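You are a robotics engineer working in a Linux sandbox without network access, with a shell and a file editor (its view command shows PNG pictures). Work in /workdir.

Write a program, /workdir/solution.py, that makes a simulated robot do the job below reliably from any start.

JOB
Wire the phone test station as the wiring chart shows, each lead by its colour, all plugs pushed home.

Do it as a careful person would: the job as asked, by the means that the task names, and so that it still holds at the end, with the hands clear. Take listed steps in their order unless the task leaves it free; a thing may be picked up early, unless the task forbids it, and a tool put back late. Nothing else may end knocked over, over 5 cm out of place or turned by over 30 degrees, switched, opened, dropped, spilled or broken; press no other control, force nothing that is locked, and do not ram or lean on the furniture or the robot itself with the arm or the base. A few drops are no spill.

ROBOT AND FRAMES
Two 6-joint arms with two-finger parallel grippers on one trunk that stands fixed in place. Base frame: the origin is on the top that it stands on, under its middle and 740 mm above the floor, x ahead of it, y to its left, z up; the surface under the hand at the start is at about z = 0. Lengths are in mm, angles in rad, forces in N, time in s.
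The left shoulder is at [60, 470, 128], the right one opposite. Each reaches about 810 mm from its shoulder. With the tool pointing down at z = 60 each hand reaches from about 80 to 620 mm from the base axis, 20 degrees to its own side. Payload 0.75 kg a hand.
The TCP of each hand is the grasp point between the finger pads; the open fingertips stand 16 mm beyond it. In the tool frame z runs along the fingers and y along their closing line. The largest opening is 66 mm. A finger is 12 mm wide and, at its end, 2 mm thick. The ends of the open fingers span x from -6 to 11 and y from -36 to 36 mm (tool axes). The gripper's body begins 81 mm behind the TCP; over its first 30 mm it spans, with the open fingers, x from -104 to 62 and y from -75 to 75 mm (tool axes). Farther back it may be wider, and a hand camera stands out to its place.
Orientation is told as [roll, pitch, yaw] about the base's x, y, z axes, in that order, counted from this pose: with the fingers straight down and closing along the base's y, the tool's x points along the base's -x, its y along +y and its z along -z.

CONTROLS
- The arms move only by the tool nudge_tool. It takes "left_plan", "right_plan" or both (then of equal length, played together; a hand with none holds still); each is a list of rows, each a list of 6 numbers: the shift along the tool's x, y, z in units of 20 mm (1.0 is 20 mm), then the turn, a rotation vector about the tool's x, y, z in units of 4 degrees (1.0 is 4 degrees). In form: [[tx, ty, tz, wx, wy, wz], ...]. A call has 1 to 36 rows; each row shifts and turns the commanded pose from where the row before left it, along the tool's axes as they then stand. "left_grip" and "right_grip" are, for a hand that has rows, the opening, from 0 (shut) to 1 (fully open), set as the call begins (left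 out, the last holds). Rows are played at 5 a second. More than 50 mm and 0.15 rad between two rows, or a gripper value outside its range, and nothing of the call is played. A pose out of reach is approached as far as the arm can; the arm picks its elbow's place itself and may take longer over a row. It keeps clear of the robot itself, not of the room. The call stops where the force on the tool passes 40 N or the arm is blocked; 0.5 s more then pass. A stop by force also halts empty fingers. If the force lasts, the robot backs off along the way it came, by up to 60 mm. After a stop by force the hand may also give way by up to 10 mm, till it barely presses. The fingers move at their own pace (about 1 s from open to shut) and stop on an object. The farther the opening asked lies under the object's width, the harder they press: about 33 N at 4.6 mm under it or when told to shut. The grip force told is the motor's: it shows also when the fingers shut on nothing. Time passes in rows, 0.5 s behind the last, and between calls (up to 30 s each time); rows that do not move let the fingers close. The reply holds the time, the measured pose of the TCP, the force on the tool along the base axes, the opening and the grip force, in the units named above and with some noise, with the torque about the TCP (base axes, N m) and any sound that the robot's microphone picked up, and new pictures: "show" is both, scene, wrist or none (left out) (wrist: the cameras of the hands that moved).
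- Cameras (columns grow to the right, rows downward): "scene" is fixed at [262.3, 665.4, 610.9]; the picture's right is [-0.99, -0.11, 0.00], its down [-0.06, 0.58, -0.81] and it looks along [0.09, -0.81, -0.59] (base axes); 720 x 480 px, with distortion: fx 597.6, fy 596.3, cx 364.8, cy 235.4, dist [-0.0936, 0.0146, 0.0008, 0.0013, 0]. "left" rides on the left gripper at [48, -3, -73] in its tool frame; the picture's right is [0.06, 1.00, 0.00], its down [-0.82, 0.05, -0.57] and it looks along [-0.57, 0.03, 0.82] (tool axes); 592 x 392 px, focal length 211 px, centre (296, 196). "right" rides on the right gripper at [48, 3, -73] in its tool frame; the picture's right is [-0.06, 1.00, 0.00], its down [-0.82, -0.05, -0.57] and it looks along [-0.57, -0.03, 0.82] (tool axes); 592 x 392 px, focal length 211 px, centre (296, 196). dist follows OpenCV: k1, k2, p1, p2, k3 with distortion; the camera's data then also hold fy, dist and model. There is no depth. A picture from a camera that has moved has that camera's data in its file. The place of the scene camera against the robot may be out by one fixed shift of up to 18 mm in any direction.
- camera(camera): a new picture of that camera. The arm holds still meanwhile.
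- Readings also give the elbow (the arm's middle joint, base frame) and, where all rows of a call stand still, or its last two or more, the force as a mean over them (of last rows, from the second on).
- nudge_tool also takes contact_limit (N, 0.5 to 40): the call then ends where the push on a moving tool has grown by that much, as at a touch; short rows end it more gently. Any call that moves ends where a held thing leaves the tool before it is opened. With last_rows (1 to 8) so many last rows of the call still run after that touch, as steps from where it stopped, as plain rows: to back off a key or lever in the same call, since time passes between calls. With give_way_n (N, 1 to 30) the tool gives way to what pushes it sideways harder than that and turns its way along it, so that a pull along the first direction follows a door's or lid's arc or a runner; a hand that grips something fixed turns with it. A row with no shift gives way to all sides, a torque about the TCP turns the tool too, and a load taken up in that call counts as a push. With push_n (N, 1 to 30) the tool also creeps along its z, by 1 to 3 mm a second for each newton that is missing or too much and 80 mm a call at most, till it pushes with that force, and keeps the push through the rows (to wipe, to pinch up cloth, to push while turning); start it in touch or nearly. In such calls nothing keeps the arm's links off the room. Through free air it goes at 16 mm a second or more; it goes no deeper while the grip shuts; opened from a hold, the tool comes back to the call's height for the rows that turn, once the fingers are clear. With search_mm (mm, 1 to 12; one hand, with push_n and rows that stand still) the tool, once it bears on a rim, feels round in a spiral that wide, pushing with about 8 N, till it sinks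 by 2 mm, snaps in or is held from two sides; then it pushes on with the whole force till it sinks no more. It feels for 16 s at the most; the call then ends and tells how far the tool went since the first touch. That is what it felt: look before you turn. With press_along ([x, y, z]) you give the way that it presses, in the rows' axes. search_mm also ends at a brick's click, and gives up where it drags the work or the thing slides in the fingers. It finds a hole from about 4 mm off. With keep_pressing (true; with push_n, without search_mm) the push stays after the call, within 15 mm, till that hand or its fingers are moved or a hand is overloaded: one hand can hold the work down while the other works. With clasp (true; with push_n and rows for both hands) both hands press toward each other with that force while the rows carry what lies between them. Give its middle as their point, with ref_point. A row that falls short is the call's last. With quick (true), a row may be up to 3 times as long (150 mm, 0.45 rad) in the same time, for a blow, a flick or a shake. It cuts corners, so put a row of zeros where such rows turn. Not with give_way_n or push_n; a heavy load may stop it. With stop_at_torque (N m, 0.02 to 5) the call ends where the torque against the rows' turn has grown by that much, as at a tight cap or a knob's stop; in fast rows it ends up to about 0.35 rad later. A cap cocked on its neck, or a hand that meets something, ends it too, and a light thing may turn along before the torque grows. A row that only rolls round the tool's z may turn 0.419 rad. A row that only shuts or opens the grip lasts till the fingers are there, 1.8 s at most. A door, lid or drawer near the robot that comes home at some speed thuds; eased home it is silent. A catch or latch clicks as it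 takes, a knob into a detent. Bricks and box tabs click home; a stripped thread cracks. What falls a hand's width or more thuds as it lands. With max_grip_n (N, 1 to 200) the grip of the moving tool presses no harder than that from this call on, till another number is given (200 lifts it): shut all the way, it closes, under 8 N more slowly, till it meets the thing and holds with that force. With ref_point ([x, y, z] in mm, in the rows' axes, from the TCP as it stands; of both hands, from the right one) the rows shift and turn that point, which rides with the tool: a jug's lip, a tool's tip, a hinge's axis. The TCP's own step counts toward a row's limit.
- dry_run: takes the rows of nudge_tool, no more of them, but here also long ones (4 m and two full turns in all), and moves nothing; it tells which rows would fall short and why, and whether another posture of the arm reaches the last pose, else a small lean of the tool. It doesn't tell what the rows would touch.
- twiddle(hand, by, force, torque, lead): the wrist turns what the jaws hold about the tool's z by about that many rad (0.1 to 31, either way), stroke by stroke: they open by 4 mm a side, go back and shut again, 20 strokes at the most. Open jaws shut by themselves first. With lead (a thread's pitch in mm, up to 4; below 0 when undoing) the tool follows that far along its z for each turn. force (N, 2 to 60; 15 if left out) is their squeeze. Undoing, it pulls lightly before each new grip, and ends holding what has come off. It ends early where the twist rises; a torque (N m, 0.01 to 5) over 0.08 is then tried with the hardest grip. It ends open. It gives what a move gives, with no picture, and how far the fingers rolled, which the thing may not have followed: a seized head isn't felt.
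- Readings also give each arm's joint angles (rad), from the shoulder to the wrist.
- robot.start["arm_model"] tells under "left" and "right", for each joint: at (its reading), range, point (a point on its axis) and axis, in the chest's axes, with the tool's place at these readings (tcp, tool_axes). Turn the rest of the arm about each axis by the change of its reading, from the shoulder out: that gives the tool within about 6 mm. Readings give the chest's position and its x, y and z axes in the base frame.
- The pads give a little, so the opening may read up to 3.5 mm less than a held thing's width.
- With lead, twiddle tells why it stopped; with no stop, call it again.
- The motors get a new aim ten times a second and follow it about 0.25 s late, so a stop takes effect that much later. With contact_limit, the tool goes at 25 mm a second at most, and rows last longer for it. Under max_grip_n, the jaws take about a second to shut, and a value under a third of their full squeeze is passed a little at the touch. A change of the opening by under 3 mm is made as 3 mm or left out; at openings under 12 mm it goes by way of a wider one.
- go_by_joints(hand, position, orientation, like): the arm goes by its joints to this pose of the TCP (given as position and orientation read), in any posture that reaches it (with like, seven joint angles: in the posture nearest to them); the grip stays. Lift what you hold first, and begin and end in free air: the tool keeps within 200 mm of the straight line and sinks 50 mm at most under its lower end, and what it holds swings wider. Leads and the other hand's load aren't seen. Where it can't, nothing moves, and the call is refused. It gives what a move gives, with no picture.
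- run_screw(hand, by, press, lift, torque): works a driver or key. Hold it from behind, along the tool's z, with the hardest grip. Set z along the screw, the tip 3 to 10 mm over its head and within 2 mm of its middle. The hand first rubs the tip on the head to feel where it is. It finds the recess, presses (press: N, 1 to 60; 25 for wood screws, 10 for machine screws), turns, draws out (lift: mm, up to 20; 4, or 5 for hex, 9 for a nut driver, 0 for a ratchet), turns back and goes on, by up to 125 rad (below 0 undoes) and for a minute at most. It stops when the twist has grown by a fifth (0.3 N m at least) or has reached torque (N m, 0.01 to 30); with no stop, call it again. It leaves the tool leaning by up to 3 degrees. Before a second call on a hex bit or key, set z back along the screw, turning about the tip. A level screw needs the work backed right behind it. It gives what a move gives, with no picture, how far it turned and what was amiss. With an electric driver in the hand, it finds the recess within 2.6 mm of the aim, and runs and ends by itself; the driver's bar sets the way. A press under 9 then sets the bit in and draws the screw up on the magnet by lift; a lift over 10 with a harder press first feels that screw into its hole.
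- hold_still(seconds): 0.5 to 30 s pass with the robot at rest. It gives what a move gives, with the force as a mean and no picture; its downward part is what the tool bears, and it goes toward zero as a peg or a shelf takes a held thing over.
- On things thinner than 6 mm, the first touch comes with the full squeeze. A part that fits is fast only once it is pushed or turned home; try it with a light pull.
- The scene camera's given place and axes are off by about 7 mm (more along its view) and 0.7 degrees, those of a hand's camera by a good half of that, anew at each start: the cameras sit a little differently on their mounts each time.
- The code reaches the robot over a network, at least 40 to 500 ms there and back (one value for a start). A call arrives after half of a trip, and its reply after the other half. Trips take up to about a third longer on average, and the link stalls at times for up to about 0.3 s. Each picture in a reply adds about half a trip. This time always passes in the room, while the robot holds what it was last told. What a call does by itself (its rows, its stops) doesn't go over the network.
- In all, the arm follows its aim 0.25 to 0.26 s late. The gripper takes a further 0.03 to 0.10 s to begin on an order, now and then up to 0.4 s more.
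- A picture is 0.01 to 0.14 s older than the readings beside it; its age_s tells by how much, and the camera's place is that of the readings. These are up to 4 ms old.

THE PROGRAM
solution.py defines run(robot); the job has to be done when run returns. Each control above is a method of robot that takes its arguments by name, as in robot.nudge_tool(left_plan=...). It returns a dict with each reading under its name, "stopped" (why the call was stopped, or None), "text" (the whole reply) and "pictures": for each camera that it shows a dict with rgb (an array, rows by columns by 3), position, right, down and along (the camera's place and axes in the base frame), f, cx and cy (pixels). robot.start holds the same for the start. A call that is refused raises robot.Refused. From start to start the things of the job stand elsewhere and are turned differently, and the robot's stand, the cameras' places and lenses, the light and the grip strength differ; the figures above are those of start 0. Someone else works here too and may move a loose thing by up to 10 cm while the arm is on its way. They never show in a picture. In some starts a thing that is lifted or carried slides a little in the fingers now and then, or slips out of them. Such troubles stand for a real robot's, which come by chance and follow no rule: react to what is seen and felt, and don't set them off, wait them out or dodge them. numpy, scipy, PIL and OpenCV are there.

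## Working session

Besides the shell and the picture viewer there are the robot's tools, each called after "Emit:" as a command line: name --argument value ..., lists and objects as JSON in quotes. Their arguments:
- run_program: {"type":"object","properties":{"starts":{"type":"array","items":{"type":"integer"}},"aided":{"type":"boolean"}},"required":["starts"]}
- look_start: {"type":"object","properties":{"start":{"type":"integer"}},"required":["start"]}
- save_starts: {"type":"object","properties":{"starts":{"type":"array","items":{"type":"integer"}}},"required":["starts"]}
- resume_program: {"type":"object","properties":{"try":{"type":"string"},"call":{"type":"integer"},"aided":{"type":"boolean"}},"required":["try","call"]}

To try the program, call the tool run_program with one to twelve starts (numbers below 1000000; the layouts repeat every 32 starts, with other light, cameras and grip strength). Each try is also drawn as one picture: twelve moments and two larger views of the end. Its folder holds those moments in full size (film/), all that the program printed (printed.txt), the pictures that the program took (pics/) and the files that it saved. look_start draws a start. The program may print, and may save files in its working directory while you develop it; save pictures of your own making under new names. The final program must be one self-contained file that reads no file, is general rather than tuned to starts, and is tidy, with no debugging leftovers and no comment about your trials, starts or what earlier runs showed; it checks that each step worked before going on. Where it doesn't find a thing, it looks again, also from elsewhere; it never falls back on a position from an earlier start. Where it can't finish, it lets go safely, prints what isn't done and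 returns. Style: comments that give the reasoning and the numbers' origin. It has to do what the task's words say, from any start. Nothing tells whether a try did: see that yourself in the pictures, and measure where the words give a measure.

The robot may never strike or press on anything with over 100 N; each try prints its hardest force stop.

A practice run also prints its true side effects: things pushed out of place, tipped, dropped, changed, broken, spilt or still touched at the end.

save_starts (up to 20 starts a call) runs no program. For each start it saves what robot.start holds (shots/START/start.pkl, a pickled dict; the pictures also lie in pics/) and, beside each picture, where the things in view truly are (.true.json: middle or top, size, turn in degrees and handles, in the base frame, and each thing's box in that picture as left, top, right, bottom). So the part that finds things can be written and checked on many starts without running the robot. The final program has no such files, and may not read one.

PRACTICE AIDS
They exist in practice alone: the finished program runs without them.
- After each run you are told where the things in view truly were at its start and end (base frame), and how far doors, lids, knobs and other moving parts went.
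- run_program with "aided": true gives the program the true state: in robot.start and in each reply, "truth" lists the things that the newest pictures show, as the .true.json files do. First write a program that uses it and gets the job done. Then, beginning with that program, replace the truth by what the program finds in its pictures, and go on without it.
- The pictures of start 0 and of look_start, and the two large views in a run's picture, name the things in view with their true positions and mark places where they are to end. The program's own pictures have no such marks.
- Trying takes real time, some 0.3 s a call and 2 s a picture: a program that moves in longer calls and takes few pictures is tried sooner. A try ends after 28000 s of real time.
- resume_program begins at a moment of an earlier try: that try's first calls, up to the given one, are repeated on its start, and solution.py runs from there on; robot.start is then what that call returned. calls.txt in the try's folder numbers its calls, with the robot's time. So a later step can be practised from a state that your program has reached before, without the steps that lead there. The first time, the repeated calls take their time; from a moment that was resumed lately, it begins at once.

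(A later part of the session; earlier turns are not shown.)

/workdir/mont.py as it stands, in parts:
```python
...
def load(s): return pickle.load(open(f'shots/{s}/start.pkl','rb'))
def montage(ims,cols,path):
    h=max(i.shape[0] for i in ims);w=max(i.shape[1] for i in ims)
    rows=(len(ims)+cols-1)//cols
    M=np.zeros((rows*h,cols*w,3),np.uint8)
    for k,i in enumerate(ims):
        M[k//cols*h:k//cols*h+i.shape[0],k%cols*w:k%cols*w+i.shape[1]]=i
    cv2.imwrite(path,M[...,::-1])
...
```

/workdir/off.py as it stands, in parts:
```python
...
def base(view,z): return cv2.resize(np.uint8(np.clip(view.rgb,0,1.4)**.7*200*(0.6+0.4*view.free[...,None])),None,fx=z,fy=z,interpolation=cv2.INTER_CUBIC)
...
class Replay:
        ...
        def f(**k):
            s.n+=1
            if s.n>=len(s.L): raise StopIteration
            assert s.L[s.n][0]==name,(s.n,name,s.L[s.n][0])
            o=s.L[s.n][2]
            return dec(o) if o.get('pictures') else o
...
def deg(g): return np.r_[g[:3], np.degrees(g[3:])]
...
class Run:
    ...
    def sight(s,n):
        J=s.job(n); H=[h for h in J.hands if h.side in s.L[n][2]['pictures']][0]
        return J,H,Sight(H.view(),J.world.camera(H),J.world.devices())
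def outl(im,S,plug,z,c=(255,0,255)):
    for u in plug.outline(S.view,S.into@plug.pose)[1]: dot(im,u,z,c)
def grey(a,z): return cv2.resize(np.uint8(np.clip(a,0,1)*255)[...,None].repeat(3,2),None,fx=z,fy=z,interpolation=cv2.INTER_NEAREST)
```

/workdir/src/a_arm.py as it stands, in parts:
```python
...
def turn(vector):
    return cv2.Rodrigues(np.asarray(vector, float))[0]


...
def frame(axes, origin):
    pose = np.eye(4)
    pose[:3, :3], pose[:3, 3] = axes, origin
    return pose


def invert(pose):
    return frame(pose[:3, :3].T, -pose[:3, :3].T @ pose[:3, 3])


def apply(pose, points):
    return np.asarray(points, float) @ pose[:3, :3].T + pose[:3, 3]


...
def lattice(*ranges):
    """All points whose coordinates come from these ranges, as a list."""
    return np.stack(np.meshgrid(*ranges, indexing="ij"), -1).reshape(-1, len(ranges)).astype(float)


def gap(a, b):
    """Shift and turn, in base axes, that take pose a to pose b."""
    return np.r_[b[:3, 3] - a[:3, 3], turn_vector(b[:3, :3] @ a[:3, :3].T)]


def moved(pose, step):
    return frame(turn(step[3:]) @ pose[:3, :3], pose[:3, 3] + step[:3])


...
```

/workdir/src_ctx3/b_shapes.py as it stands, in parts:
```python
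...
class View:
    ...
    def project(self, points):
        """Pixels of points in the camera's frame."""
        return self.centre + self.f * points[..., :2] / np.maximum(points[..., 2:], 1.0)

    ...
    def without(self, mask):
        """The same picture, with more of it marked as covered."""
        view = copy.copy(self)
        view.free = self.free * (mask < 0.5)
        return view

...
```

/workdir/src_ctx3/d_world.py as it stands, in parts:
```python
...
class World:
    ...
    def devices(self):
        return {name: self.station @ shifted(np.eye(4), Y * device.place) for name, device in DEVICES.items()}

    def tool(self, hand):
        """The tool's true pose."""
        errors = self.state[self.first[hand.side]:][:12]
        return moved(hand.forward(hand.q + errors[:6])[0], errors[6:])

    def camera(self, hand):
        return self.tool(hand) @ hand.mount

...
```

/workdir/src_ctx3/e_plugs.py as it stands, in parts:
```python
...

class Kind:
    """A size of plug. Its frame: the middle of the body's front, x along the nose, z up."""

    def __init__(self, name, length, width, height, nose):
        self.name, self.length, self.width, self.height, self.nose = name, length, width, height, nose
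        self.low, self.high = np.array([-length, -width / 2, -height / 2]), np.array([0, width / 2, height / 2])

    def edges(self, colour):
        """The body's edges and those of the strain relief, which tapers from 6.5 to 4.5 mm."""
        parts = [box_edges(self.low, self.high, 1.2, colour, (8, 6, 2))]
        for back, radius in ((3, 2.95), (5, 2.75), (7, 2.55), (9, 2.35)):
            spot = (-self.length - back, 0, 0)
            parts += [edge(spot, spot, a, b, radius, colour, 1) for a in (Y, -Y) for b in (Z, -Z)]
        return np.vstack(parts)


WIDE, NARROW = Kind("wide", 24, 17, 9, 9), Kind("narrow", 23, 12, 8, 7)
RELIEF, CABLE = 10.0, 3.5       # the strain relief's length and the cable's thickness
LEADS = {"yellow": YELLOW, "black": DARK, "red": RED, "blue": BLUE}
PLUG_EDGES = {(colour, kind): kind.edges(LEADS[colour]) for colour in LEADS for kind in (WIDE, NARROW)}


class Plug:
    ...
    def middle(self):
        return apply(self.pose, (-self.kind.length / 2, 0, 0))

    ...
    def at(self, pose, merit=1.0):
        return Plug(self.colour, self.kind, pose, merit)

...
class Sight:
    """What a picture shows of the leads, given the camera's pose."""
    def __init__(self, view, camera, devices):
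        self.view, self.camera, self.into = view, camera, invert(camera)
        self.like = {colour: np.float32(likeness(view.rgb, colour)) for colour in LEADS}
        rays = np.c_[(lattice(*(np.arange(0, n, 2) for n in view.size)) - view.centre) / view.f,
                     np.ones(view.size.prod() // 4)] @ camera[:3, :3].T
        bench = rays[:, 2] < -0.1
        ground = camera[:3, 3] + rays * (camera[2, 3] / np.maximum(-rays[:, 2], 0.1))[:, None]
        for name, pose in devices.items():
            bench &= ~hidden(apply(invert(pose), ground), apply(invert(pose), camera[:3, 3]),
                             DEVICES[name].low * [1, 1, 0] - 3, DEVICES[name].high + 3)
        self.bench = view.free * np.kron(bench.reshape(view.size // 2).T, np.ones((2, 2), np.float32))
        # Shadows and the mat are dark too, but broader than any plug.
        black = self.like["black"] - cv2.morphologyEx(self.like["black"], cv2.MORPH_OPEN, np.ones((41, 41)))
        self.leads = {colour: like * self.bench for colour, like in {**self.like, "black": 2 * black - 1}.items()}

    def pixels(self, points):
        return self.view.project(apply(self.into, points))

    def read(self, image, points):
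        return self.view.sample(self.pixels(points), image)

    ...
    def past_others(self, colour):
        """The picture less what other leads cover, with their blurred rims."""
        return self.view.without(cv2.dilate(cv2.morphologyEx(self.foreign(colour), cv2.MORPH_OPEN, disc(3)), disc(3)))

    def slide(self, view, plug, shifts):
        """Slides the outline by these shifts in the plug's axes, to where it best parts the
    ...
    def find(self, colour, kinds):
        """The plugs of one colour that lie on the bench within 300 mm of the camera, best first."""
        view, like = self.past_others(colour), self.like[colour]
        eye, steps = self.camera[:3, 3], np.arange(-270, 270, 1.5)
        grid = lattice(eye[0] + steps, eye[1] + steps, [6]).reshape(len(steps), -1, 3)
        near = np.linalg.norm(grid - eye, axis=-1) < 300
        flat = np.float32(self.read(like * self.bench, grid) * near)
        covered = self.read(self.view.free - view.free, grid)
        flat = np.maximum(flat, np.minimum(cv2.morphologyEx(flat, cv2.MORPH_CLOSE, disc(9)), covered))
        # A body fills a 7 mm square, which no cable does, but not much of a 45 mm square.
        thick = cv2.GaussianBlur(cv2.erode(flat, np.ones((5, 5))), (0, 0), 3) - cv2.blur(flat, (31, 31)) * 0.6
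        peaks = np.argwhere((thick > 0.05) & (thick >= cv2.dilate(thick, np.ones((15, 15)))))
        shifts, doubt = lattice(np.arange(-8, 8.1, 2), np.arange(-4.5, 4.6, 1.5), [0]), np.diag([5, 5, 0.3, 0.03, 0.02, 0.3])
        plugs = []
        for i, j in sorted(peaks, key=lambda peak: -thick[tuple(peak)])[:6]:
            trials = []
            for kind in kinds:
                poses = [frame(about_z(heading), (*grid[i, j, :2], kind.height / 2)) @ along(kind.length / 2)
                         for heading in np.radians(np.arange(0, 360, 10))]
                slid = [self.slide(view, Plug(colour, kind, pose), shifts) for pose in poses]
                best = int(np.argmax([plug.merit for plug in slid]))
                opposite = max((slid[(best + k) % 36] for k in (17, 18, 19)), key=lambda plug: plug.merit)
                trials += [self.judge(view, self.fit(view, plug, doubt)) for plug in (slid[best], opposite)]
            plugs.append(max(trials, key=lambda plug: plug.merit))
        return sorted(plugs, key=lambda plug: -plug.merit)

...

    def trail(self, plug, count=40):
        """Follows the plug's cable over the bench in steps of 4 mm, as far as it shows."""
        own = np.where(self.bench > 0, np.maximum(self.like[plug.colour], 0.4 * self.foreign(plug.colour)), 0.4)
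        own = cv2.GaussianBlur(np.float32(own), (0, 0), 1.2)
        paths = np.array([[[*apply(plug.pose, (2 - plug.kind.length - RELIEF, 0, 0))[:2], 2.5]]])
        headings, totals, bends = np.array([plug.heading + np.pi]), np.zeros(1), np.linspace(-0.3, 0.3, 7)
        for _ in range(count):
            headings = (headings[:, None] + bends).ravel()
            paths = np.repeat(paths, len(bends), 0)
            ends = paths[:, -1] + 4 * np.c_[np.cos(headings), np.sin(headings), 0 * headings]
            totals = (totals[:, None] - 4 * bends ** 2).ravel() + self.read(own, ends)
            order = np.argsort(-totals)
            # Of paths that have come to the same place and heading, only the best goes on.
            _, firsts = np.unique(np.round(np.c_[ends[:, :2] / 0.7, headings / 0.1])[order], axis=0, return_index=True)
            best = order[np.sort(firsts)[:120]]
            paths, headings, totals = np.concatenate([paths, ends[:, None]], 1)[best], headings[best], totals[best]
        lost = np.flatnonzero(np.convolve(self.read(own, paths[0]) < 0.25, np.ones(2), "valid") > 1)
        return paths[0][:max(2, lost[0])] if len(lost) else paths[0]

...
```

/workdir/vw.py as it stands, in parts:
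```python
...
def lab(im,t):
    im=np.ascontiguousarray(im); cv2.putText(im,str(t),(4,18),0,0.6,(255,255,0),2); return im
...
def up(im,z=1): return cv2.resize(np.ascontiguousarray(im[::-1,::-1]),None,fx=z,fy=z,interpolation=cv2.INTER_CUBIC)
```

View /workdir/view/a.png

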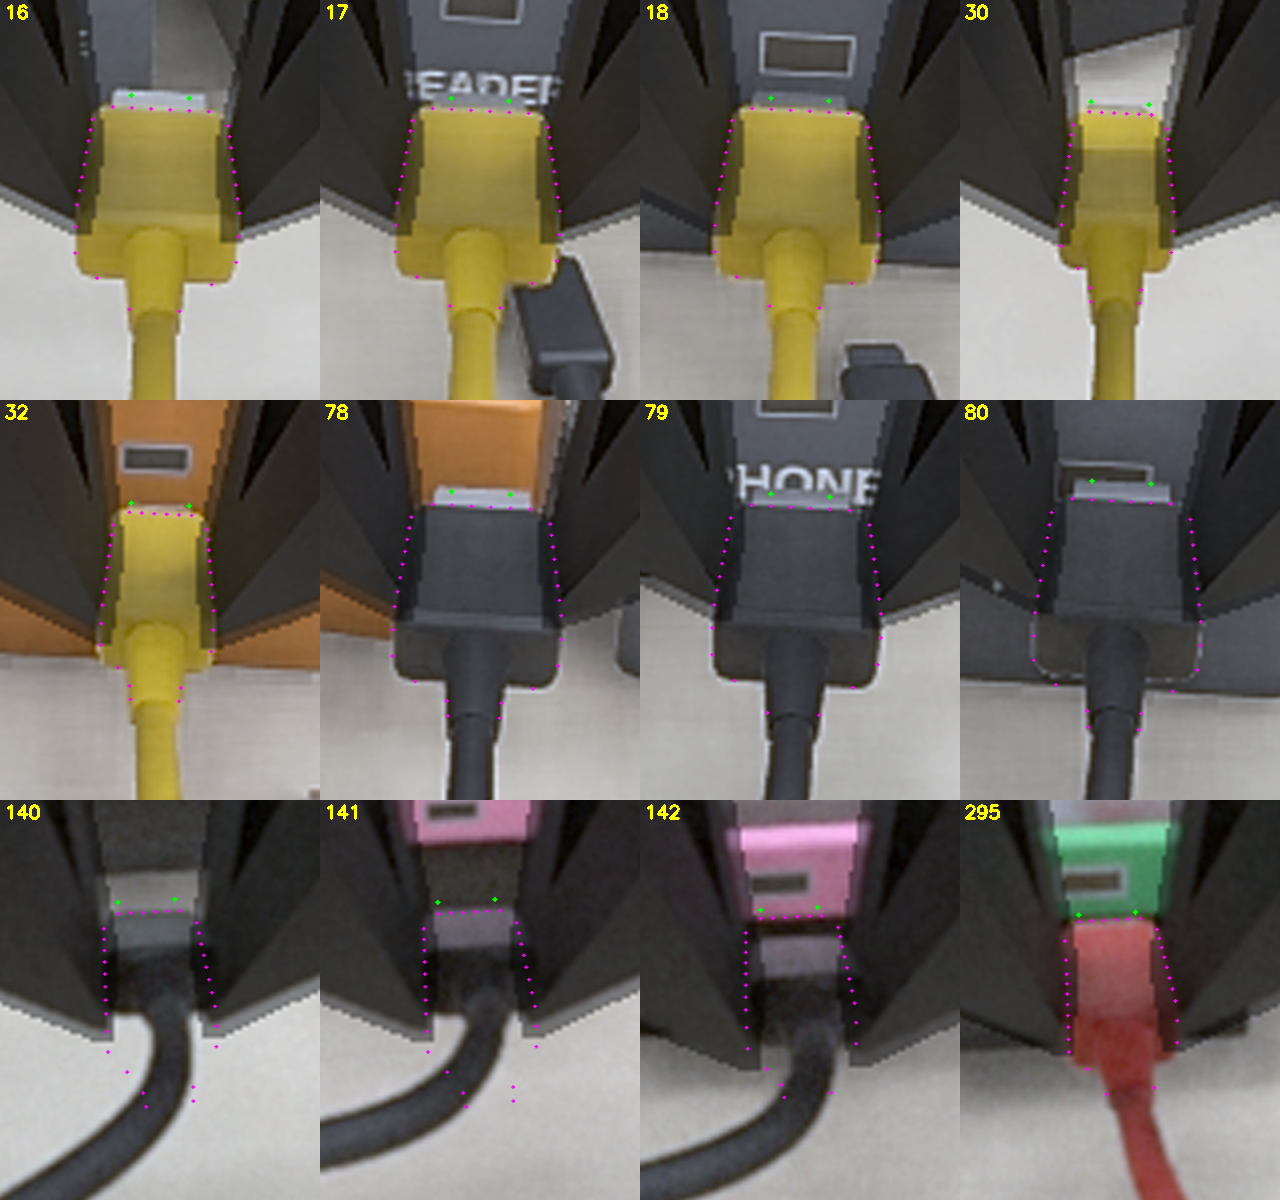

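```bash
cd /workdir && python3 - <<'E'
s=open('src/e_plugs.py').read()
s=s.replace('''    def trail(self, plug, count=40):''','''    def close_up(self, plug, doubt):
        """Fits a plug that is at the fingers, however it is pitched: its stiff cable may lift its
        tail by 20 degrees. `doubt` is that of its x, y and z; only the bench counts as background."""
        view = self.past_others(plug.colour).without(1 - self.bench)
        ray = apply(invert(plug.pose), self.camera[:3, 3]) + 10 * X
        across = np.cross(ray, Y) / np.hypot(ray[0], ray[2])
        shifts = lattice(np.arange(-6, 6.1, 0.6), np.arange(-2, 2.1) * doubt[1]) @ [across, Y]
        spread, fits = np.diag(np.r_[doubt, doubt[1] / 30, 0.2, doubt[1] / 20]), []
        for pitch in np.arange(-0.45, 0.61, 0.15):
            first = self.slide(view, plug.at(plug.pose @ frame(turn(pitch * Y), np.zeros(3))), shifts)
            fit = self.fit(view, plug, spread, (3, 2, 2), first)
            change = gap(np.eye(4), invert(plug.pose) @ fit.pose)
            fits.append((self.contrast(view, fit) * (0.5 + fit.merit) - 0.02 * np.sum((change / np.diag(spread)) ** 2), fit))
        self.fits = fits  # DEV
        return max(fits, key=lambda fit: fit[0])[1]

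    def contrast(self, view, plug):
        return self.slide(view, plug, np.zeros((1, 3))).merit

    def trail(self, plug, count=40):''')
open('src/e_plugs.py','w').write(s)
E
cat > t5.py <<'E'
from off import *
import sys
ims=[]
for start,ns in ((0,(16,30,47,62,78,140,167,193,220,247,262,293)),):
  R=Run(13,start)
  for n in ns:
    J,H,S=R.sight(n); z=4; im=base(S.view,z); T=J.world.tool(H)
    t=time.time(); p0=J.held.at(T@J.held.pose); p=S.close_up(p0,[2,.5,1.5])
    print(n,round(time.time()-t,2),round(p.merit,2),deg(gap(np.eye(4),invert(p0.pose)@p.pose)),[round(float(f[0]),2) for f in S.fits])
    outl(im,S,p,z)
    c=S.pixels(apply(p0.pose,(-14,0,0)))*z
    x,y=np.int32(c); ims.append(lab(up(im[y-200:y+200,x-160:x+160]),n))
montage(ims,4,'view/a.png')
E
python3 t5.py
```

```text
16 0.06 1.0 [ 0.54  0.02 -0.35  0.04  0.3   0.11] [0.36, 0.35, 0.45, 0.45, 0.45, 0.45, 0.15, 0.15]
30 0.04 1.0 [-0.62  0.02  0.31  0.    0.76 -0.07] [0.56, 0.47, 0.46, 0.58, 0.58, 0.58, 0.58, 0.58]
47 0.02 0.0 [0. 0. 0. 0. 0. 0.] [0.02, 0.02, 0.02, 0.02, 0.02, 0.02, 0.02, 0.02]
62 0.02 0.78 [ 2.29  0.03  0.16  0.05 -3.34 -0.02] [0.14, 0.17, 0.32, 0.32, 0.32, 0.32, 0.14, 0.14]
78 0.02 1.0 [ 0.44 -0.05 -0.24 -0.    0.07 -0.12] [0.32, 0.33, 0.33, 0.33, 0.12, 0.12, 0.12, 0.12]
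140 0.02 0.5 [ 0.04  0.22  0.07 -0.    0.06 -1.11] [0.05, 0.05, 0.11, 0.05, 0.05, 0.05, 0.05, 0.05]
167 0.02 0.45 [ -0.13  -0.21  -0.41  -0.   -11.62   0.97] [-0.23, -0.2, 0.13, 0.15, 0.06, 0.06, 0.06, 0.06]
193 0.02 0.0 [0. 0. 0. 0. 0. 0.] [-0.15, -0.2, 0.04, 0.04, 0.04, 0.04, 0.04, 0.04]
220 0.03 0.7 [  0.51   0.1   -0.05   0.06 -10.01   0.67] [0.15, 0.16, 0.2, 0.2, 0.21, 0.06, 0.06, 0.06]
247 0.02 0.4 [ 0.53  0.03 -0.18 -0.02 -4.52  0.17] [0.14, 0.15, 0.08, 0.08, 0.08, 0.08, 0.08, 0.08]
262 0.03 1.0 [ 1.39  0.   -0.95  0.05  0.9  -0.01] [0.33, 0.36, 0.46, 0.61, 0.61, 0.61, 0.61, 0.61]
293 0.03 1.0 [ 0.13  0.06 -0.36 -0.01  7.5  -0.29] [0.34, 0.3, 0.3, 0.45, 0.45, 0.38, 0.39, 0.41]
```

View /workdir/view/a.png

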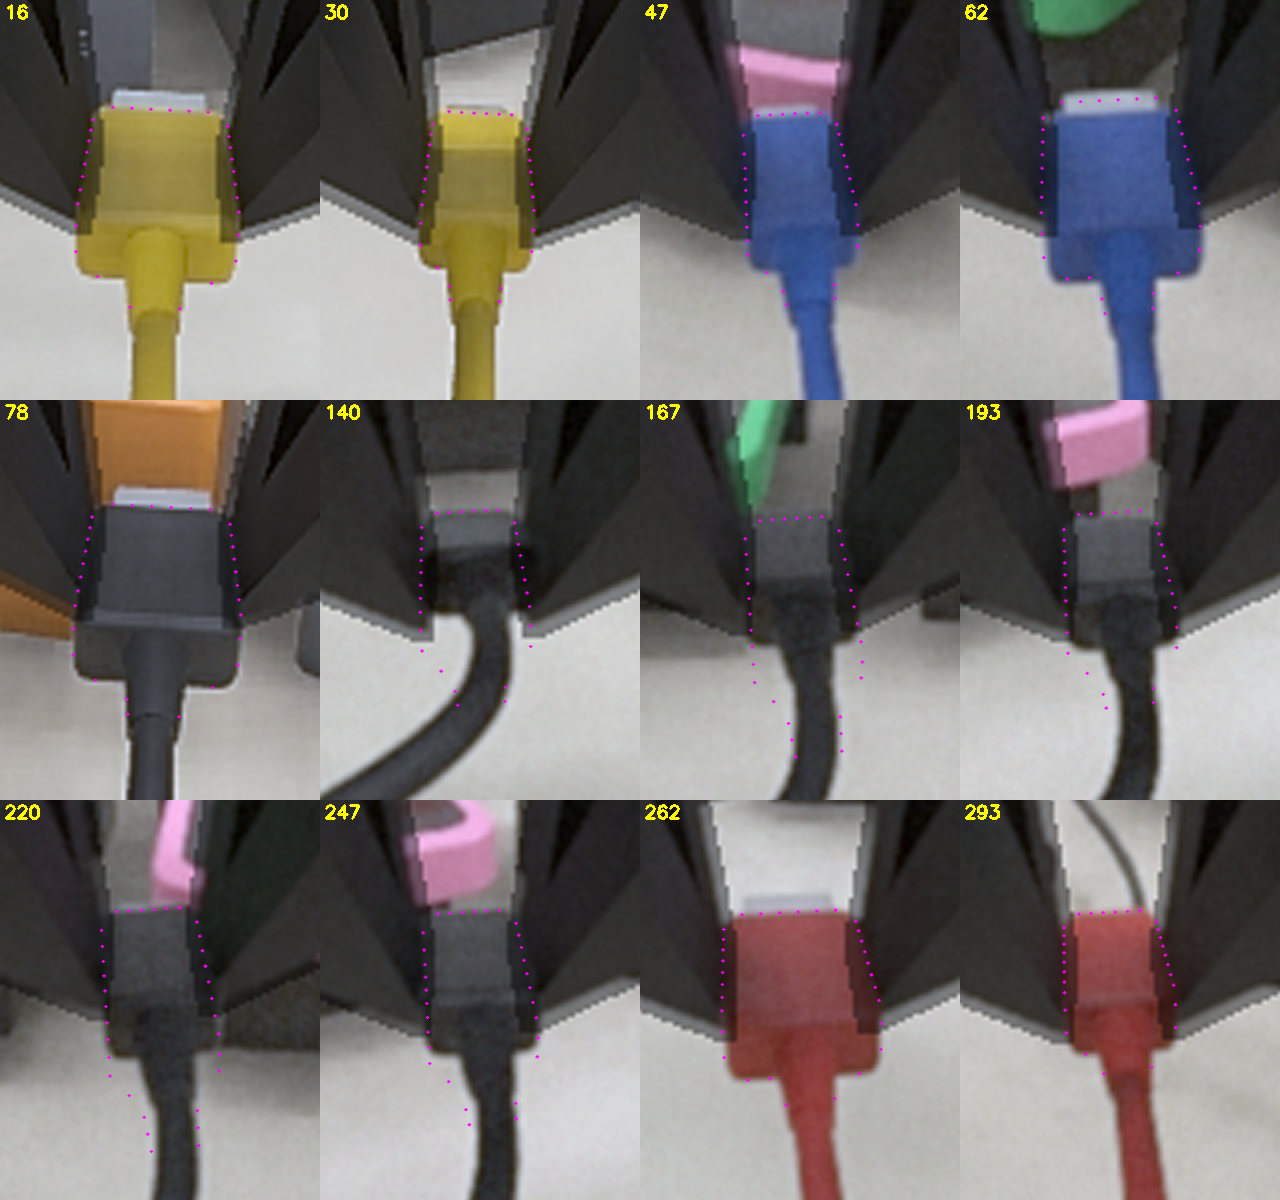

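```bash
cd /workdir && python3 - <<'E'
s=open('src/e_plugs.py').read()
i=s.index('    def close_up'); j=s.index('    def trail(self')
s=s[:i]+'''    def between_pads(self, plug):
        """Fits the silhouette of a held plug. The pads let it shift along them and pitch, and
        its stiff cable may have lifted its tail by 20 degrees. Only the bench counts as background."""
        local, kind = self.into @ plug.pose, plug.kind
        corner = np.int32(self.view.project(apply(local, (-14, 0, 0)))) - 50
        window = np.s_[corner[1]:corner[1] + 100, corner[0]:corner[0] + 100]
        evidence = (2 * self.like[plug.colour] - 1) * self.past_others(plug.colour).free
        evidence = np.where(evidence > 0, evidence * self.bench, evidence if plug.colour != "black" else evidence * self.bench)[window]
        # The cable goes on where the strain relief ends, so a stripe as wide as it tells nothing.
        stripe = self.view.project(apply(local, lattice((-14, -45), (-2, 2), [0]))) - corner
        cv2.fillConvexPoly(evidence, cv2.convexHull(np.int32(np.round(stripe))), 0)
        evidence = cv2.resize(evidence, None, fx=4, fy=4)
        ray = apply(invert(plug.pose), self.camera[:3, 3]) + 10 * X
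        ray = ray * [1, 0, 1] / np.hypot(ray[0], ray[2])
        ways = np.array([np.r_[np.cross(ray, Y), 0, 0, 0], np.r_[ray, 0, 0, 0], np.r_[0, 0, -4, 0, 1, 0] * 0.07])

        def score(change):
            shape = np.zeros(evidence.shape, np.uint8)
            for part in kind.parts:
                pixels = self.view.project(apply(local @ moved(np.eye(4), change), part)) - corner
                cv2.fillConvexPoly(shape, cv2.convexHull(np.int32(np.round(4 * pixels + 1.5))), 1)
            return evidence[shape > 0].sum() / 16 - 2 * np.sum((change[[0, 2, 4]] / [2, 1.2, 0.2]) ** 2)

        best = max(lattice(np.arange(-7, 7.1), [0], np.arange(-7, 9)) @ ways, key=score)
        for step in (0.7, 0.5, 0.3, 0.2, 0.1):
            best = max(best + lattice(*[np.arange(-2, 3) * step] * 3) * [1, 2, 1] @ ways, key=score)
        return plug.at(plug.pose @ moved(np.eye(4), best), score(best))

'''+s[j:]
s=s.replace('''np.array([0, width / 2, height / 2])

''','''np.array([0, width / 2, height / 2])
        # Corner points of the body, less its rounding, and of the strain relief.
        ring = np.array([[0, np.cos(a), np.sin(a)] for a in np.arange(12) * np.pi / 6])
        self.parts = [np.vstack([lattice(*zip(self.low + cut, self.high - cut)) for cut in 0.8 * (1 - np.eye(3))]),
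                      np.vstack([3.25 * ring - length * X, 2.25 * ring - (length + RELIEF) * X])]

''',1)
s=s.replace('''RELIEF, CABLE = 10.0, 3.5       # the strain relief's length and the cable's thickness
''','')
s=s.replace('''class Kind:''','''RELIEF, CABLE = 10.0, 3.5       # the strain relief's length and the cable's thickness


class Kind:''')
open('src/e_plugs.py','w').write(s)
E
cat > t5.py <<'E'
from off import *
import sys
ims=[]
def sil(im,S,p,z,c=(255,0,255)):
    for part in p.kind.parts:
        cv2.polylines(im,[cv2.convexHull(np.int32(np.round((S.pixels(apply(p.pose,part))+.5)*z-.5)))],True,c,1)
if __name__=='__main__':
 for start,ns in ((0,(16,30,47,62,78,140,167,193,220,247,262,293)),):
  R=Run(13,start)
  for n in ns:
    J,H,S=R.sight(n); S=Sight(H.view(1),S.camera,J.world.devices()); z=4; im=base(S.view,z); T=J.world.tool(H)
    t=time.time(); p0=J.held.at(T@J.held.pose); p=S.between_pads(p0)
    print(n,round(time.time()-t,2),round(p.merit,2),deg(gap(np.eye(4),invert(p0.pose)@p.pose)))
    sil(im,S,p,z)
    c=S.pixels(apply(p0.pose,(-14,0,0)))*z
    x,y=np.int32(c); ims.append(lab(up(im[y-200:y+200,x-160:x+160]),n))
 montage(ims,4,'view/a.png')
E
python3 t5.py
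```

```text
16 0.15 1096.82 [ 0.91  0.   -0.89 -0.    1.2   0.  ]
30 0.15 715.76 [ 0.39  0.   -0.1  -0.   -0.4  -0.  ]
47 0.15 -2.04 [-0.28  0.   -0.51 -0.    6.42 -0.  ]
62 0.15 719.83 [ 2.01  0.   -1.85 -0.    2.41  0.  ]
78 0.15 196.31 [ 0.61  0.   -0.1  -0.   -0.8   0.  ]
140 0.15 482.39 [ 2.02  0.    0.52 -0.   14.44  0.  ]
167 0.15 344.69 [ 1.54  0.    3.06  0.   -1.6   0.  ]
193 0.15 118.81 [ 0.34  0.    0.35  0.    7.22 -0.  ]
220 0.15 172.51 [ 1.94  0.    1.45  0.   -2.01 -0.  ]
247 0.14 92.61 [ 0.79 -0.    0.54 -0.    3.61 -0.  ]
262 0.14 1052.79 [ 1.54 -0.   -1.48  0.    2.41 -0.  ]
293 0.13 604.63 [ 1.22  0.   -0.82  0.    6.82 -0.  ]
```

View /workdir/view/a.png

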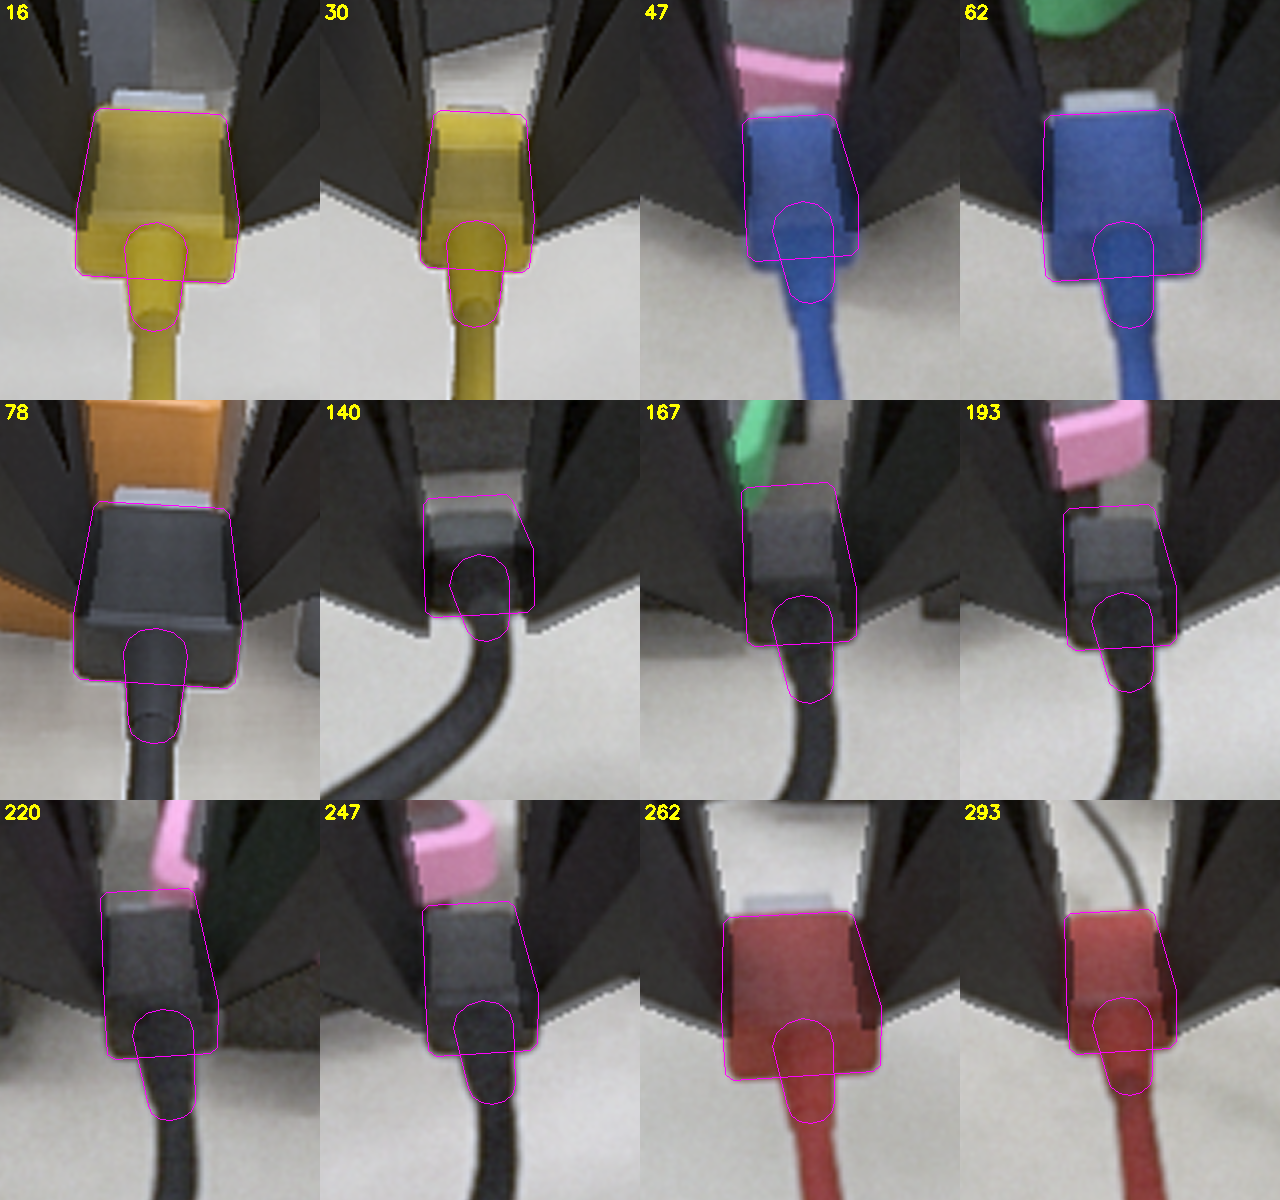

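```bash
cd /workdir && python3 - <<'E'
import json,glob,numpy as np
rows=[]
for d in sorted(glob.glob('shots/*'),key=lambda s:int(s.split('/')[1])):
    T={}
    for f in glob.glob(d+'/pics/*.true.json')+glob.glob(d+'/*.true.json'):
        j=json.load(open(f)); j=j if isinstance(j,list) else j.get('things',j)
        for t in j:
            T[t.get('name',t.get('thing'))]=t
    if d=='shots/0': print(list(T.values())[1])
    P={k:v for k,v in T.items() if 'plug' in k}
    print(d[6:],' '.join(f"{k.split()[1][:3]}{k[0].upper()}({v['middle'][0]:.0f},{v['middle'][1]:.0f})" for k,v in sorted(P.items(),key=lambda kv:-kv[1]['middle'][1])))
E
grep -v saw runs/013_start2/notes.txt | grep -n -i "black\|SETBACK" | head -30
```

```text
{'name': 'wide yellow plug', 'centre': [338.0, 67.0, 5.0], 'size': [17.0, 9.0, 43.0], 'yaw': -99.0, 'tilt': 90, 'foot_top_z': [0.0, 9.0], 'box': [239, 76, 254, 113]}
113:137 black computer PHONE [288. 305.] -7 merit 0.79 crossed 68 ('left', 0.5)
120:149 black computer PHONE [229. 165.] -47 merit 0.61 crossed 35 ('left', 0.5)
127:160 black computer PHONE [186. 129.] -24 merit 0.84 crossed 0 ('left', 0.5)
164:SETBACK 207 the plug isn't to be seen
189:SETBACK 239 the plug isn't to be seen
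213:SETBACK 270 the plug isn't to be seen
238:SETBACK 302 the plug isn't to be seen
263:SETBACK 334 the plug isn't to be seen
288:SETBACK 366 the plug isn't to be seen
313:SETBACK 398 the plug isn't to be seen
338:SETBACK 430 the plug isn't to be seenTraceback (most recent call last):
  File "<stdin>", line 11, in <module>
  File "<stdin>", line 11, in <lambda>
KeyError: 'middle'
```

```bash
cd /workdir && cat > lay.py <<'E'
import json,glob,numpy as np
for d in sorted(glob.glob('shots/*'),key=lambda s:int(s.split('/')[1])):
    T={}
    for f in glob.glob(d+'/pics/*.true.json')+glob.glob(d+'/*.true.json'):
        j=json.load(open(f)); j=j if isinstance(j,list) else j.get('things',j)
        for t in j: T[t['name']]=t
    P={k:v for k,v in T.items() if 'plug' in k}
    print(d[6:],' '.join(f"{'K' if 'black' in k else k.split()[1][0].upper()}{k[0]}({v['centre'][0]:.0f},{v['centre'][1]:.0f},{v['yaw']+90:.0f})" for k,v in sorted(P.items(),key=lambda kv:-kv[1]['centre'][1])), [round(c) for c in T.get('wiring chart',{}).get('centre',[0,0])[:2]])
E
python3 lay.py; grep -v saw runs/013_start2/notes.txt | sed -n 105,166p
```

```text
0 Kw(391,204,8) Kn(399,134,8) Yw(338,67,-9) Yn(327,-2,-9) Bw(375,-82,30) Rw(260,-106,2) Bn(408,-144,30) Rn(261,-176,2) [644, -98]
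1 Kw(270,299,-18) Kn(247,233,-18) Yw(241,129,-3) Yn(236,60,-3) Bw(268,-75,29) Bn(301,-138,29) Rw(225,-178,21) Rn(249,-244,21) [542, 12]
2 Kw(288,299,-8) Kn(277,230,-8) Yw(302,162,-10) Yn(288,93,-10) Bw(297,31,6) Bn(303,-39,6) Rw(203,-192,35) Rn(243,-250,35) [540, -53]
3 Kw(279,335,-7) Kn(269,265,-7) Yw(202,161,14) Yn(217,92,14) Bw(271,-52,-7) Bn(261,-121,-7) Rw(216,-181,9) Rn(226,-250,9) [533, 94]
4 Kw(287,316,4) Kn(290,246,4) Yw(266,124,-5) Bw(199,82,-18) Yn(258,55,-5) Bn(177,14,-15) Rw(285,-171,-2) Rn(282,-241,-2) [575, 80]
5 Kw(369,292,31) Kn(401,230,31) Yw(323,136,-20) Yn(305,67,-18) Bw(291,3,-17) Bn(270,-64,-17) Rw(272,-118,0) Rn(271,-188,0) [646, -65]
6 Kw(280,294,-15) Kn(261,227,-15) Yw(294,184,-20) Yn(268,119,-20) Bw(376,24,-16) Bn(355,-43,-16) Rw(320,-111,-11) Rn(305,-179,-11) [611, 11]
7 Kw(283,299,-17) Kn(262,232,-17) Yw(298,135,-30) Yn(262,76,-30) Bw(281,-39,0) Bn(280,-109,0) Rw(137,-135,24) Rn(165,-200,24) [576, 58]
8 Kw(332,283,-26) Kn(301,221,-26) Yw(318,139,16) Yn(336,71,16) Bw(257,9,37) Bn(295,-50,37) Rw(208,-78,-8) Rn(189,-151,-7) [591, 62]
9 Kw(263,306,-5) Kn(255,237,-5) Yw(247,178,-25) Yn(216,116,-25) Bw(303,98,-7) Bn(293,29,-7) Rw(299,-75,-2) Rn(296,-144,-2) [550, 128]
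10 Kw(327,179,-30) Kn(292,119,-30) Yw(309,38,6) Bw(257,-19,-8) Yn(316,-32,6) Bn(246,-89,-8) Rw(304,-193,-31) Rn(266,-253,-31) [625, 16]
11 Kw(254,295,-4) Kn(247,225,-4) Yw(297,125,-33) Yn(258,67,-34) Bw(224,-19,21) Bn(248,-84,19) Rw(236,-167,-9) Rn(229,-229,-12) [534, 56]
12 Kw(368,205,25) Kn(398,142,25) Yw(385,6,-36) Yn(342,-50,-35) Bw(335,-103,-29) Bn(300,-164,-29) Rw(281,-231,-34) Rn(240,-289,-34) [667, -74]
13 Kw(245,271,16) Kn(263,203,16) Yw(236,86,26) Yn(266,23,26) Bw(308,-65,-7) Bn(293,-128,-5) Rw(301,-187,-31) Rn(256,-238,-35) [550, 73]
14 Kw(239,284,-11) Kn(183,231,-11) Yw(250,145,-20) Yn(218,85,-27) Bw(315,-28,-30) Bn(278,-87,-30) Rw(208,-127,18) Rn(228,-194,18) [575, 6]
15 Kw(235,325,19) Kn(256,259,19) Yw(192,107,-19) Yn(168,41,-19) Bw(203,-35,19) Bn(232,-100,23) Rw(131,-118,-16) Rn(114,-190,-16) [516, -37]
16 Kw(234,255,-2) Kn(230,185,-2) Yw(241,117,7) Yn(249,48,7) Bw(205,-6,32) Bn(241,-66,32) Rw(269,-178,18) Rn(290,-245,18) [572, 30]
17 Kw(368,218,-4) Kn(351,159,-6) Yw(336,96,-35) Yn(329,44,-29) Bw(324,-43,30) Rw(292,-93,-10) Bn(358,-105,30) Rn(279,-161,-10) [670, -73]
18 Kw(373,237,-16) Kn(353,170,-16) Bw(277,101,6) Yw(415,92,-27) Yn(382,30,-26) Bn(282,28,5) Rw(322,-127,-1) Rn(319,-197,-1) [666, -16]
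19 Kw(311,304,-14) Kn(293,236,-14) Yw(299,121,-28) Yn(265,60,-28) Bw(256,14,-23) Bn(227,-50,-23) Rw(246,-115,-12) Rn(230,-183,-12) [594, 91]
20 Kw(342,248,-36) Kn(299,192,-36) Yw(343,103,-9) Bw(268,72,2) Yn(292,29,-5) Bn(273,1,5) Rw(313,-108,-7) Rn(303,-177,-7) [662, 83]
21 Kw(374,237,-35) Kn(333,181,-35) Yw(396,130,-16) Bw(295,90,-4) Yn(375,63,-16) Bn(288,20,-4) Rw(282,-50,26) Rn(311,-113,26) [646, -21]
22 Kw(189,328,34) Kn(226,269,34) Yw(243,178,16) Bw(108,129,-18) Yn(261,111,16) Bn(86,62,-18) Rw(193,-132,-2) Rn(189,-202,-2) [527, 144]
23 Kw(229,202,-12) Kn(213,134,-12) Yw(184,77,-28) Yn(148,16,-28) Bw(278,10,-17) Bn(256,-57,-17) Rw(164,-177,31) Rn(199,-237,31) [515, 5]
24 Kw(360,269,-35) Kn(317,214,-35) Yw(330,130,33) Yn(368,71,33) Bw(363,-6,30) Bn(397,-67,30) Rw(286,-143,31) Rn(321,-204,31) [659, 72]
25 Kw(255,250,31) Kn(289,189,31) Yw(231,87,28) Yn(263,25,28) Bw(268,-74,18) Rw(178,-100,-16) Bn(289,-141,18) Rn(157,-167,-16) [551, -91]
26 Kw(335,225,-31) Kn(298,165,-31) Yw(333,58,37) Yn(374,1,37) Bw(295,-62,-19) Bn(271,-128,-19) Rw(327,-202,-3) Rn(322,-272,-3) [609, -51]
27 Kw(265,225,0) Kn(264,155,0) Yw(242,97,11) Yn(254,28,11) Bw(215,-38,36) Bn(253,-97,36) Rw(222,-208,-6) Rn(239,-258,-3) [551, 85]
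28 Kw(310,228,-18) Kn(287,162,-18) Yw(314,58,8) Yn(322,-11,8) Bw(212,-21,14) Bn(228,-89,14) Rw(262,-185,31) Rn(298,-246,31) [614, 31]
29 Kw(236,224,13) Kn(252,156,11) Yw(235,114,-4) Yn(232,44,-1) Bw(256,-15,5) Rw(201,-60,19) Bn(262,-85,5) Rn(219,-128,17) [535, -21]
30 Kw(304,241,-31) Kn(268,181,-31) Yw(305,110,-17) Yn(284,43,-17) Bw(288,-24,20) Bn(311,-90,20) Rw(232,-94,17) Rn(251,-161,17) [619, -10]
31 Kw(287,195,4) Kn(291,125,4) Yw(294,67,-10) Yn(281,-2,-10) Bw(270,-46,26) Rw(203,-99,-1) Bn(300,-109,26) Rn(202,-169,-1) [605, 54]
32 Kw(391,204,8) Kn(399,134,8) Yw(338,67,-9) Yn(327,-2,-9) Bw(375,-82,30) Rw(260,-106,2) Bn(408,-144,30) Rn(261,-176,2) [644, -98]
33 Kw(270,299,-18) Kn(247,233,-18) Yw(241,129,-3) Yn(236,59,-3) Bw(268,-76,29) Bn(301,-138,29) Rw(225,-178,21) Rn(249,-244,21) [542, 12]
34 Kw(288,299,-8) Kn(277,230,-8) Yw(302,162,-10) Yn(288,93,-10) Bw(297,31,6) Bn(303,-39,6) Rw(203,-192,35) Rn(243,-250,35) [540, -53]
35 Kw(279,335,-7) Kn(269,266,-7) Yw(202,161,14) Yn(217,92,14) Bw(271,-51,-7) Bn(261,-121,-7) Rw(216,-181,9) Rn(226,-250,9) [533, 94]
64 Kw(391,204,8) Kn(399,134,8) Yw(338,68,-9) Yn(327,-1,-9) Bw(375,-82,30) Rw(260,-106,2) Bn(409,-143,30) Rn(261,-175,2) [644, -98]
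65 Kw(270,299,-18) Kn(247,233,-18) Yw(241,129,-3) Yn(236,59,-3) Bw(268,-76,29) Bn(301,-138,29) Rw(225,-178,21) Rn(249,-244,21) [542, 12]
66 Kw(288,299,-8) Kn(277,230,-8) Yw(301,162,-10) Yn(288,93,-10) Bw(297,31,6) Bn(303,-39,6) Rw(204,-192,35) Rn(243,-250,35) [540, -53]
67 Kw(279,335,-7) Kn(269,266,-7) Yw(202,161,14) Yn(217,92,14) Bw(271,-51,-7) Bn(261,-121,-7) Rw(216,-181,9) Rn(226,-250,9) [533, 94]
   free 129 153 0.0
   held 130 [1.0, 1.0] [ 0.2  0.1  0.3 -0.1 -1.9 -0.1] 11.3
   socket 0.9 (61, 78) None
   held 131 [1.0, 1.0] [ 0.  -0.1  0.1 -0.1 -0.6 -0. ] 11.3
   socket 0.67 (62, 75) None
   nose [-3.6  0.4 -1.3]
   push 133 [-1.5 -1.  -0.  -2.7  5.8  4.1] snap [7.0, -1.5, 1.9] stopped in row 3 (right hand): it sank and bears again, or is held from two side
   look 137 left [287. 303.] (112, 120)
137 black computer PHONE [288. 305.] -7 merit 0.79 crossed 68 ('left', 0.5)
   shift grip left 0.05 [-40.   0.] 6.2 19
   spot [233. 180.] 0
   hover 139 0.85 [ 0.4 -0.2 -0.1 -0.  -0.   0.4] (122, 134)
   down [ 1.3 -0.4 -0.1]
   shut 143 3.5 [ 1.4 -1.2 -0.2]
   look 149 left [233. 180.] (72, 94)
149 black computer PHONE [229. 165.] -47 merit 0.61 crossed 35 ('left', 0.5)
   shift grip left 0.05 [-44.  -0.] 5.2 41
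   spot [188. 135.] 0
   hover 150 0.65 [ 0.2  0.2 -0.   0.1 -0.2 -0.2] (276, 319)
   down [ 1.  -1.  -0.4]
   shut 154 1.4 [-0.4 -2.7 -0.4]
   look 160 left [188. 135.] (54, 72)
160 black computer PHONE [186. 129.] -24 merit 0.84 crossed 0 ('left', 0.5)
   hover 161 0.73 [ 0.4 -0.4 -0.2  0.1 -1.   0.3] (193, 238)
   close 163 0.72 [ 1.6 -0.9 -2.   1.4  2.3  0.1]
   down [-0.1 -1.9  0.7]
   shut 168 15.9 [1.2 0.5 0.6]
   held 168 [1.0, 1.0] [-0.3  0.1 -0.5  0.   3.2 -0.1] 15.9
   free 169 266 0.0
   held 170 [1.0, 1.0] [-0.1 -0.  -0.2  0.   1.7 -0.1] 15.9
   socket 0.78 (36, 42) [ 0.  -1.2  0.1]
   held 171 [0.92, 0.92] [-0.   0.  -0.  -0.   0.3  0. ] 15.9
   socket 0.63 (49, 59) [-0.   0.9 -0. ]
   nose [-3.  -0.7  1.2]
   push 173 [ 1.   0.  -0.8  1.2  3.3 -0.9] snap [9.0, 0.5, 0.7] stopped in row 3 (left hand): it sank and bears again, or is held from two sides
   look 176 left [277. 237.] (109, 135)
   look 178 right [238. -44.] (119, 127)
   look 179 right [267.   0.] (104, 116)
   look 180 right [ 267. -140.] (118, 140)
   look 181 right [157.   0.] (79, 83)
   look 182 right [ 157. -140.] (51, 63)
   look 184 left [267. 140.] (95, 118)
   look 185 left [220. 226.] (107, 123)
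   look 186 left [157. 140.] (54, 66)
   look 188 right [ 267. -280.] (68, 68)
   look 189 right [ 157. -280.] (40, 44)
   look 190 right [47.  0.] (0, 0)
   look 191 right [  47. -140.] (16, 19)
   look 193 left [267. 280.] (126, 136)
   look 194 left [ 47. 140.] (0, 0)
   look 195 left [157. 280.] (47, 55)
   look 197 right [  47. -280.] (8, 9)
   look 198 right [ 267. -420.] (0, 0)
   look 199 right [ 157. -420.] (8, 8)
   look 201 left [ 47. 280.] (12, 24)
   look 202 left [267. 420.] (23, 24)
   look 204 right [  47. -420.] (23, 26)
   look 206 left [157. 420.] (43, 43)
   look 207 left [ 47. 420.] (57, 57)
SETBACK 207 the plug isn't to be seen
   look 209 right [238. -44.] (114, 123)
   look 210 right [267.   0.] (102, 118)
```

```bash
cd /workdir && python3 - <<'E'
s=open('src/e_plugs.py').read()
s=s.replace('''        black = self.like["black"] - cv2.morphologyEx(self.like["black"], cv2.MORPH_OPEN, np.ones((41, 41)))
        self.leads = {colour: like * self.bench for colour, like in {**self.like, "black": 2 * black - 1}.items()}
''','''        black = self.like["black"] - cv2.morphologyEx(self.like["black"] * self.bench, cv2.MORPH_OPEN, np.ones((41, 41)))
        self.slim = {colour: like * self.bench for colour, like in {**self.like, "black": black}.items()}
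        self.leads = {**self.slim, "black": 2 * self.slim["black"] - 1}
''')
s=s.replace('''        view, like = self.past_others(colour), self.like[colour]
        eye, steps''','''        view = self.past_others(colour)
        eye, steps''').replace("self.read(like * self.bench, grid) * near","self.read(self.slim[colour], grid) * near").replace("-thick[tuple(peak)])[:6]","-thick[tuple(peak)])[:12]")
s=s.replace("        plugs = []\n        for i, j in sorted(peaks","        plugs = []\n        self.dbg = flat, thick, peaks  # DEV\n        for i, j in sorted(peaks")
open('src/e_plugs.py','w').write(s)
E
cat > t6.py <<'E'
from off import *
R=Run(13,2); ims=[]
for n in (176,184,185,186,193,195):
    J,H,S=R.sight(n); t=time.time(); P=S.find('black',[NARROW]); z=1
    print(n,round(time.time()-t,1),len(S.dbg[2]),[(p.middle[:2].round().tolist(),round(float(p.merit),2)) for p in P[:4]])
    im=base(S.view,1); outl(im,S,P[0],1); ims.append(lab(up(im),n)); 
    if n in(176,185): ims.append(up(grey(S.slim['black'],1)))
montage(ims,2,'view/a.png')
E
python3 t6.py
```

```text
176 0.2 5 [([220.0, 226.0], 0.56), ([358.0, 251.0], 0.13), ([386.0, 256.0], 0.11), ([464.0, 260.0], 0.06)]
184 0.1 2 [([220.0, 226.0], 0.6), ([340.0, 201.0], 0.12)]
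185 0.1 4 [([221.0, 226.0], 0.48), ([333.0, 289.0], 0.12), ([337.0, 150.0], 0.04), ([359.0, 254.0], 0.04)]
186 0.1 3 [([324.0, 144.0], 0.15), ([360.0, 107.0], 0.05), ([334.0, 207.0], 0.03)]
193 0.1 2 [([220.0, 225.0], 0.71), ([467.0, 389.0], 0.19)]
195 0.1 4 [([221.0, 224.0], 0.96), ([365.0, 247.0], 0.23), ([341.0, 388.0], 0.19), ([335.0, 198.0], 0.01)]
```

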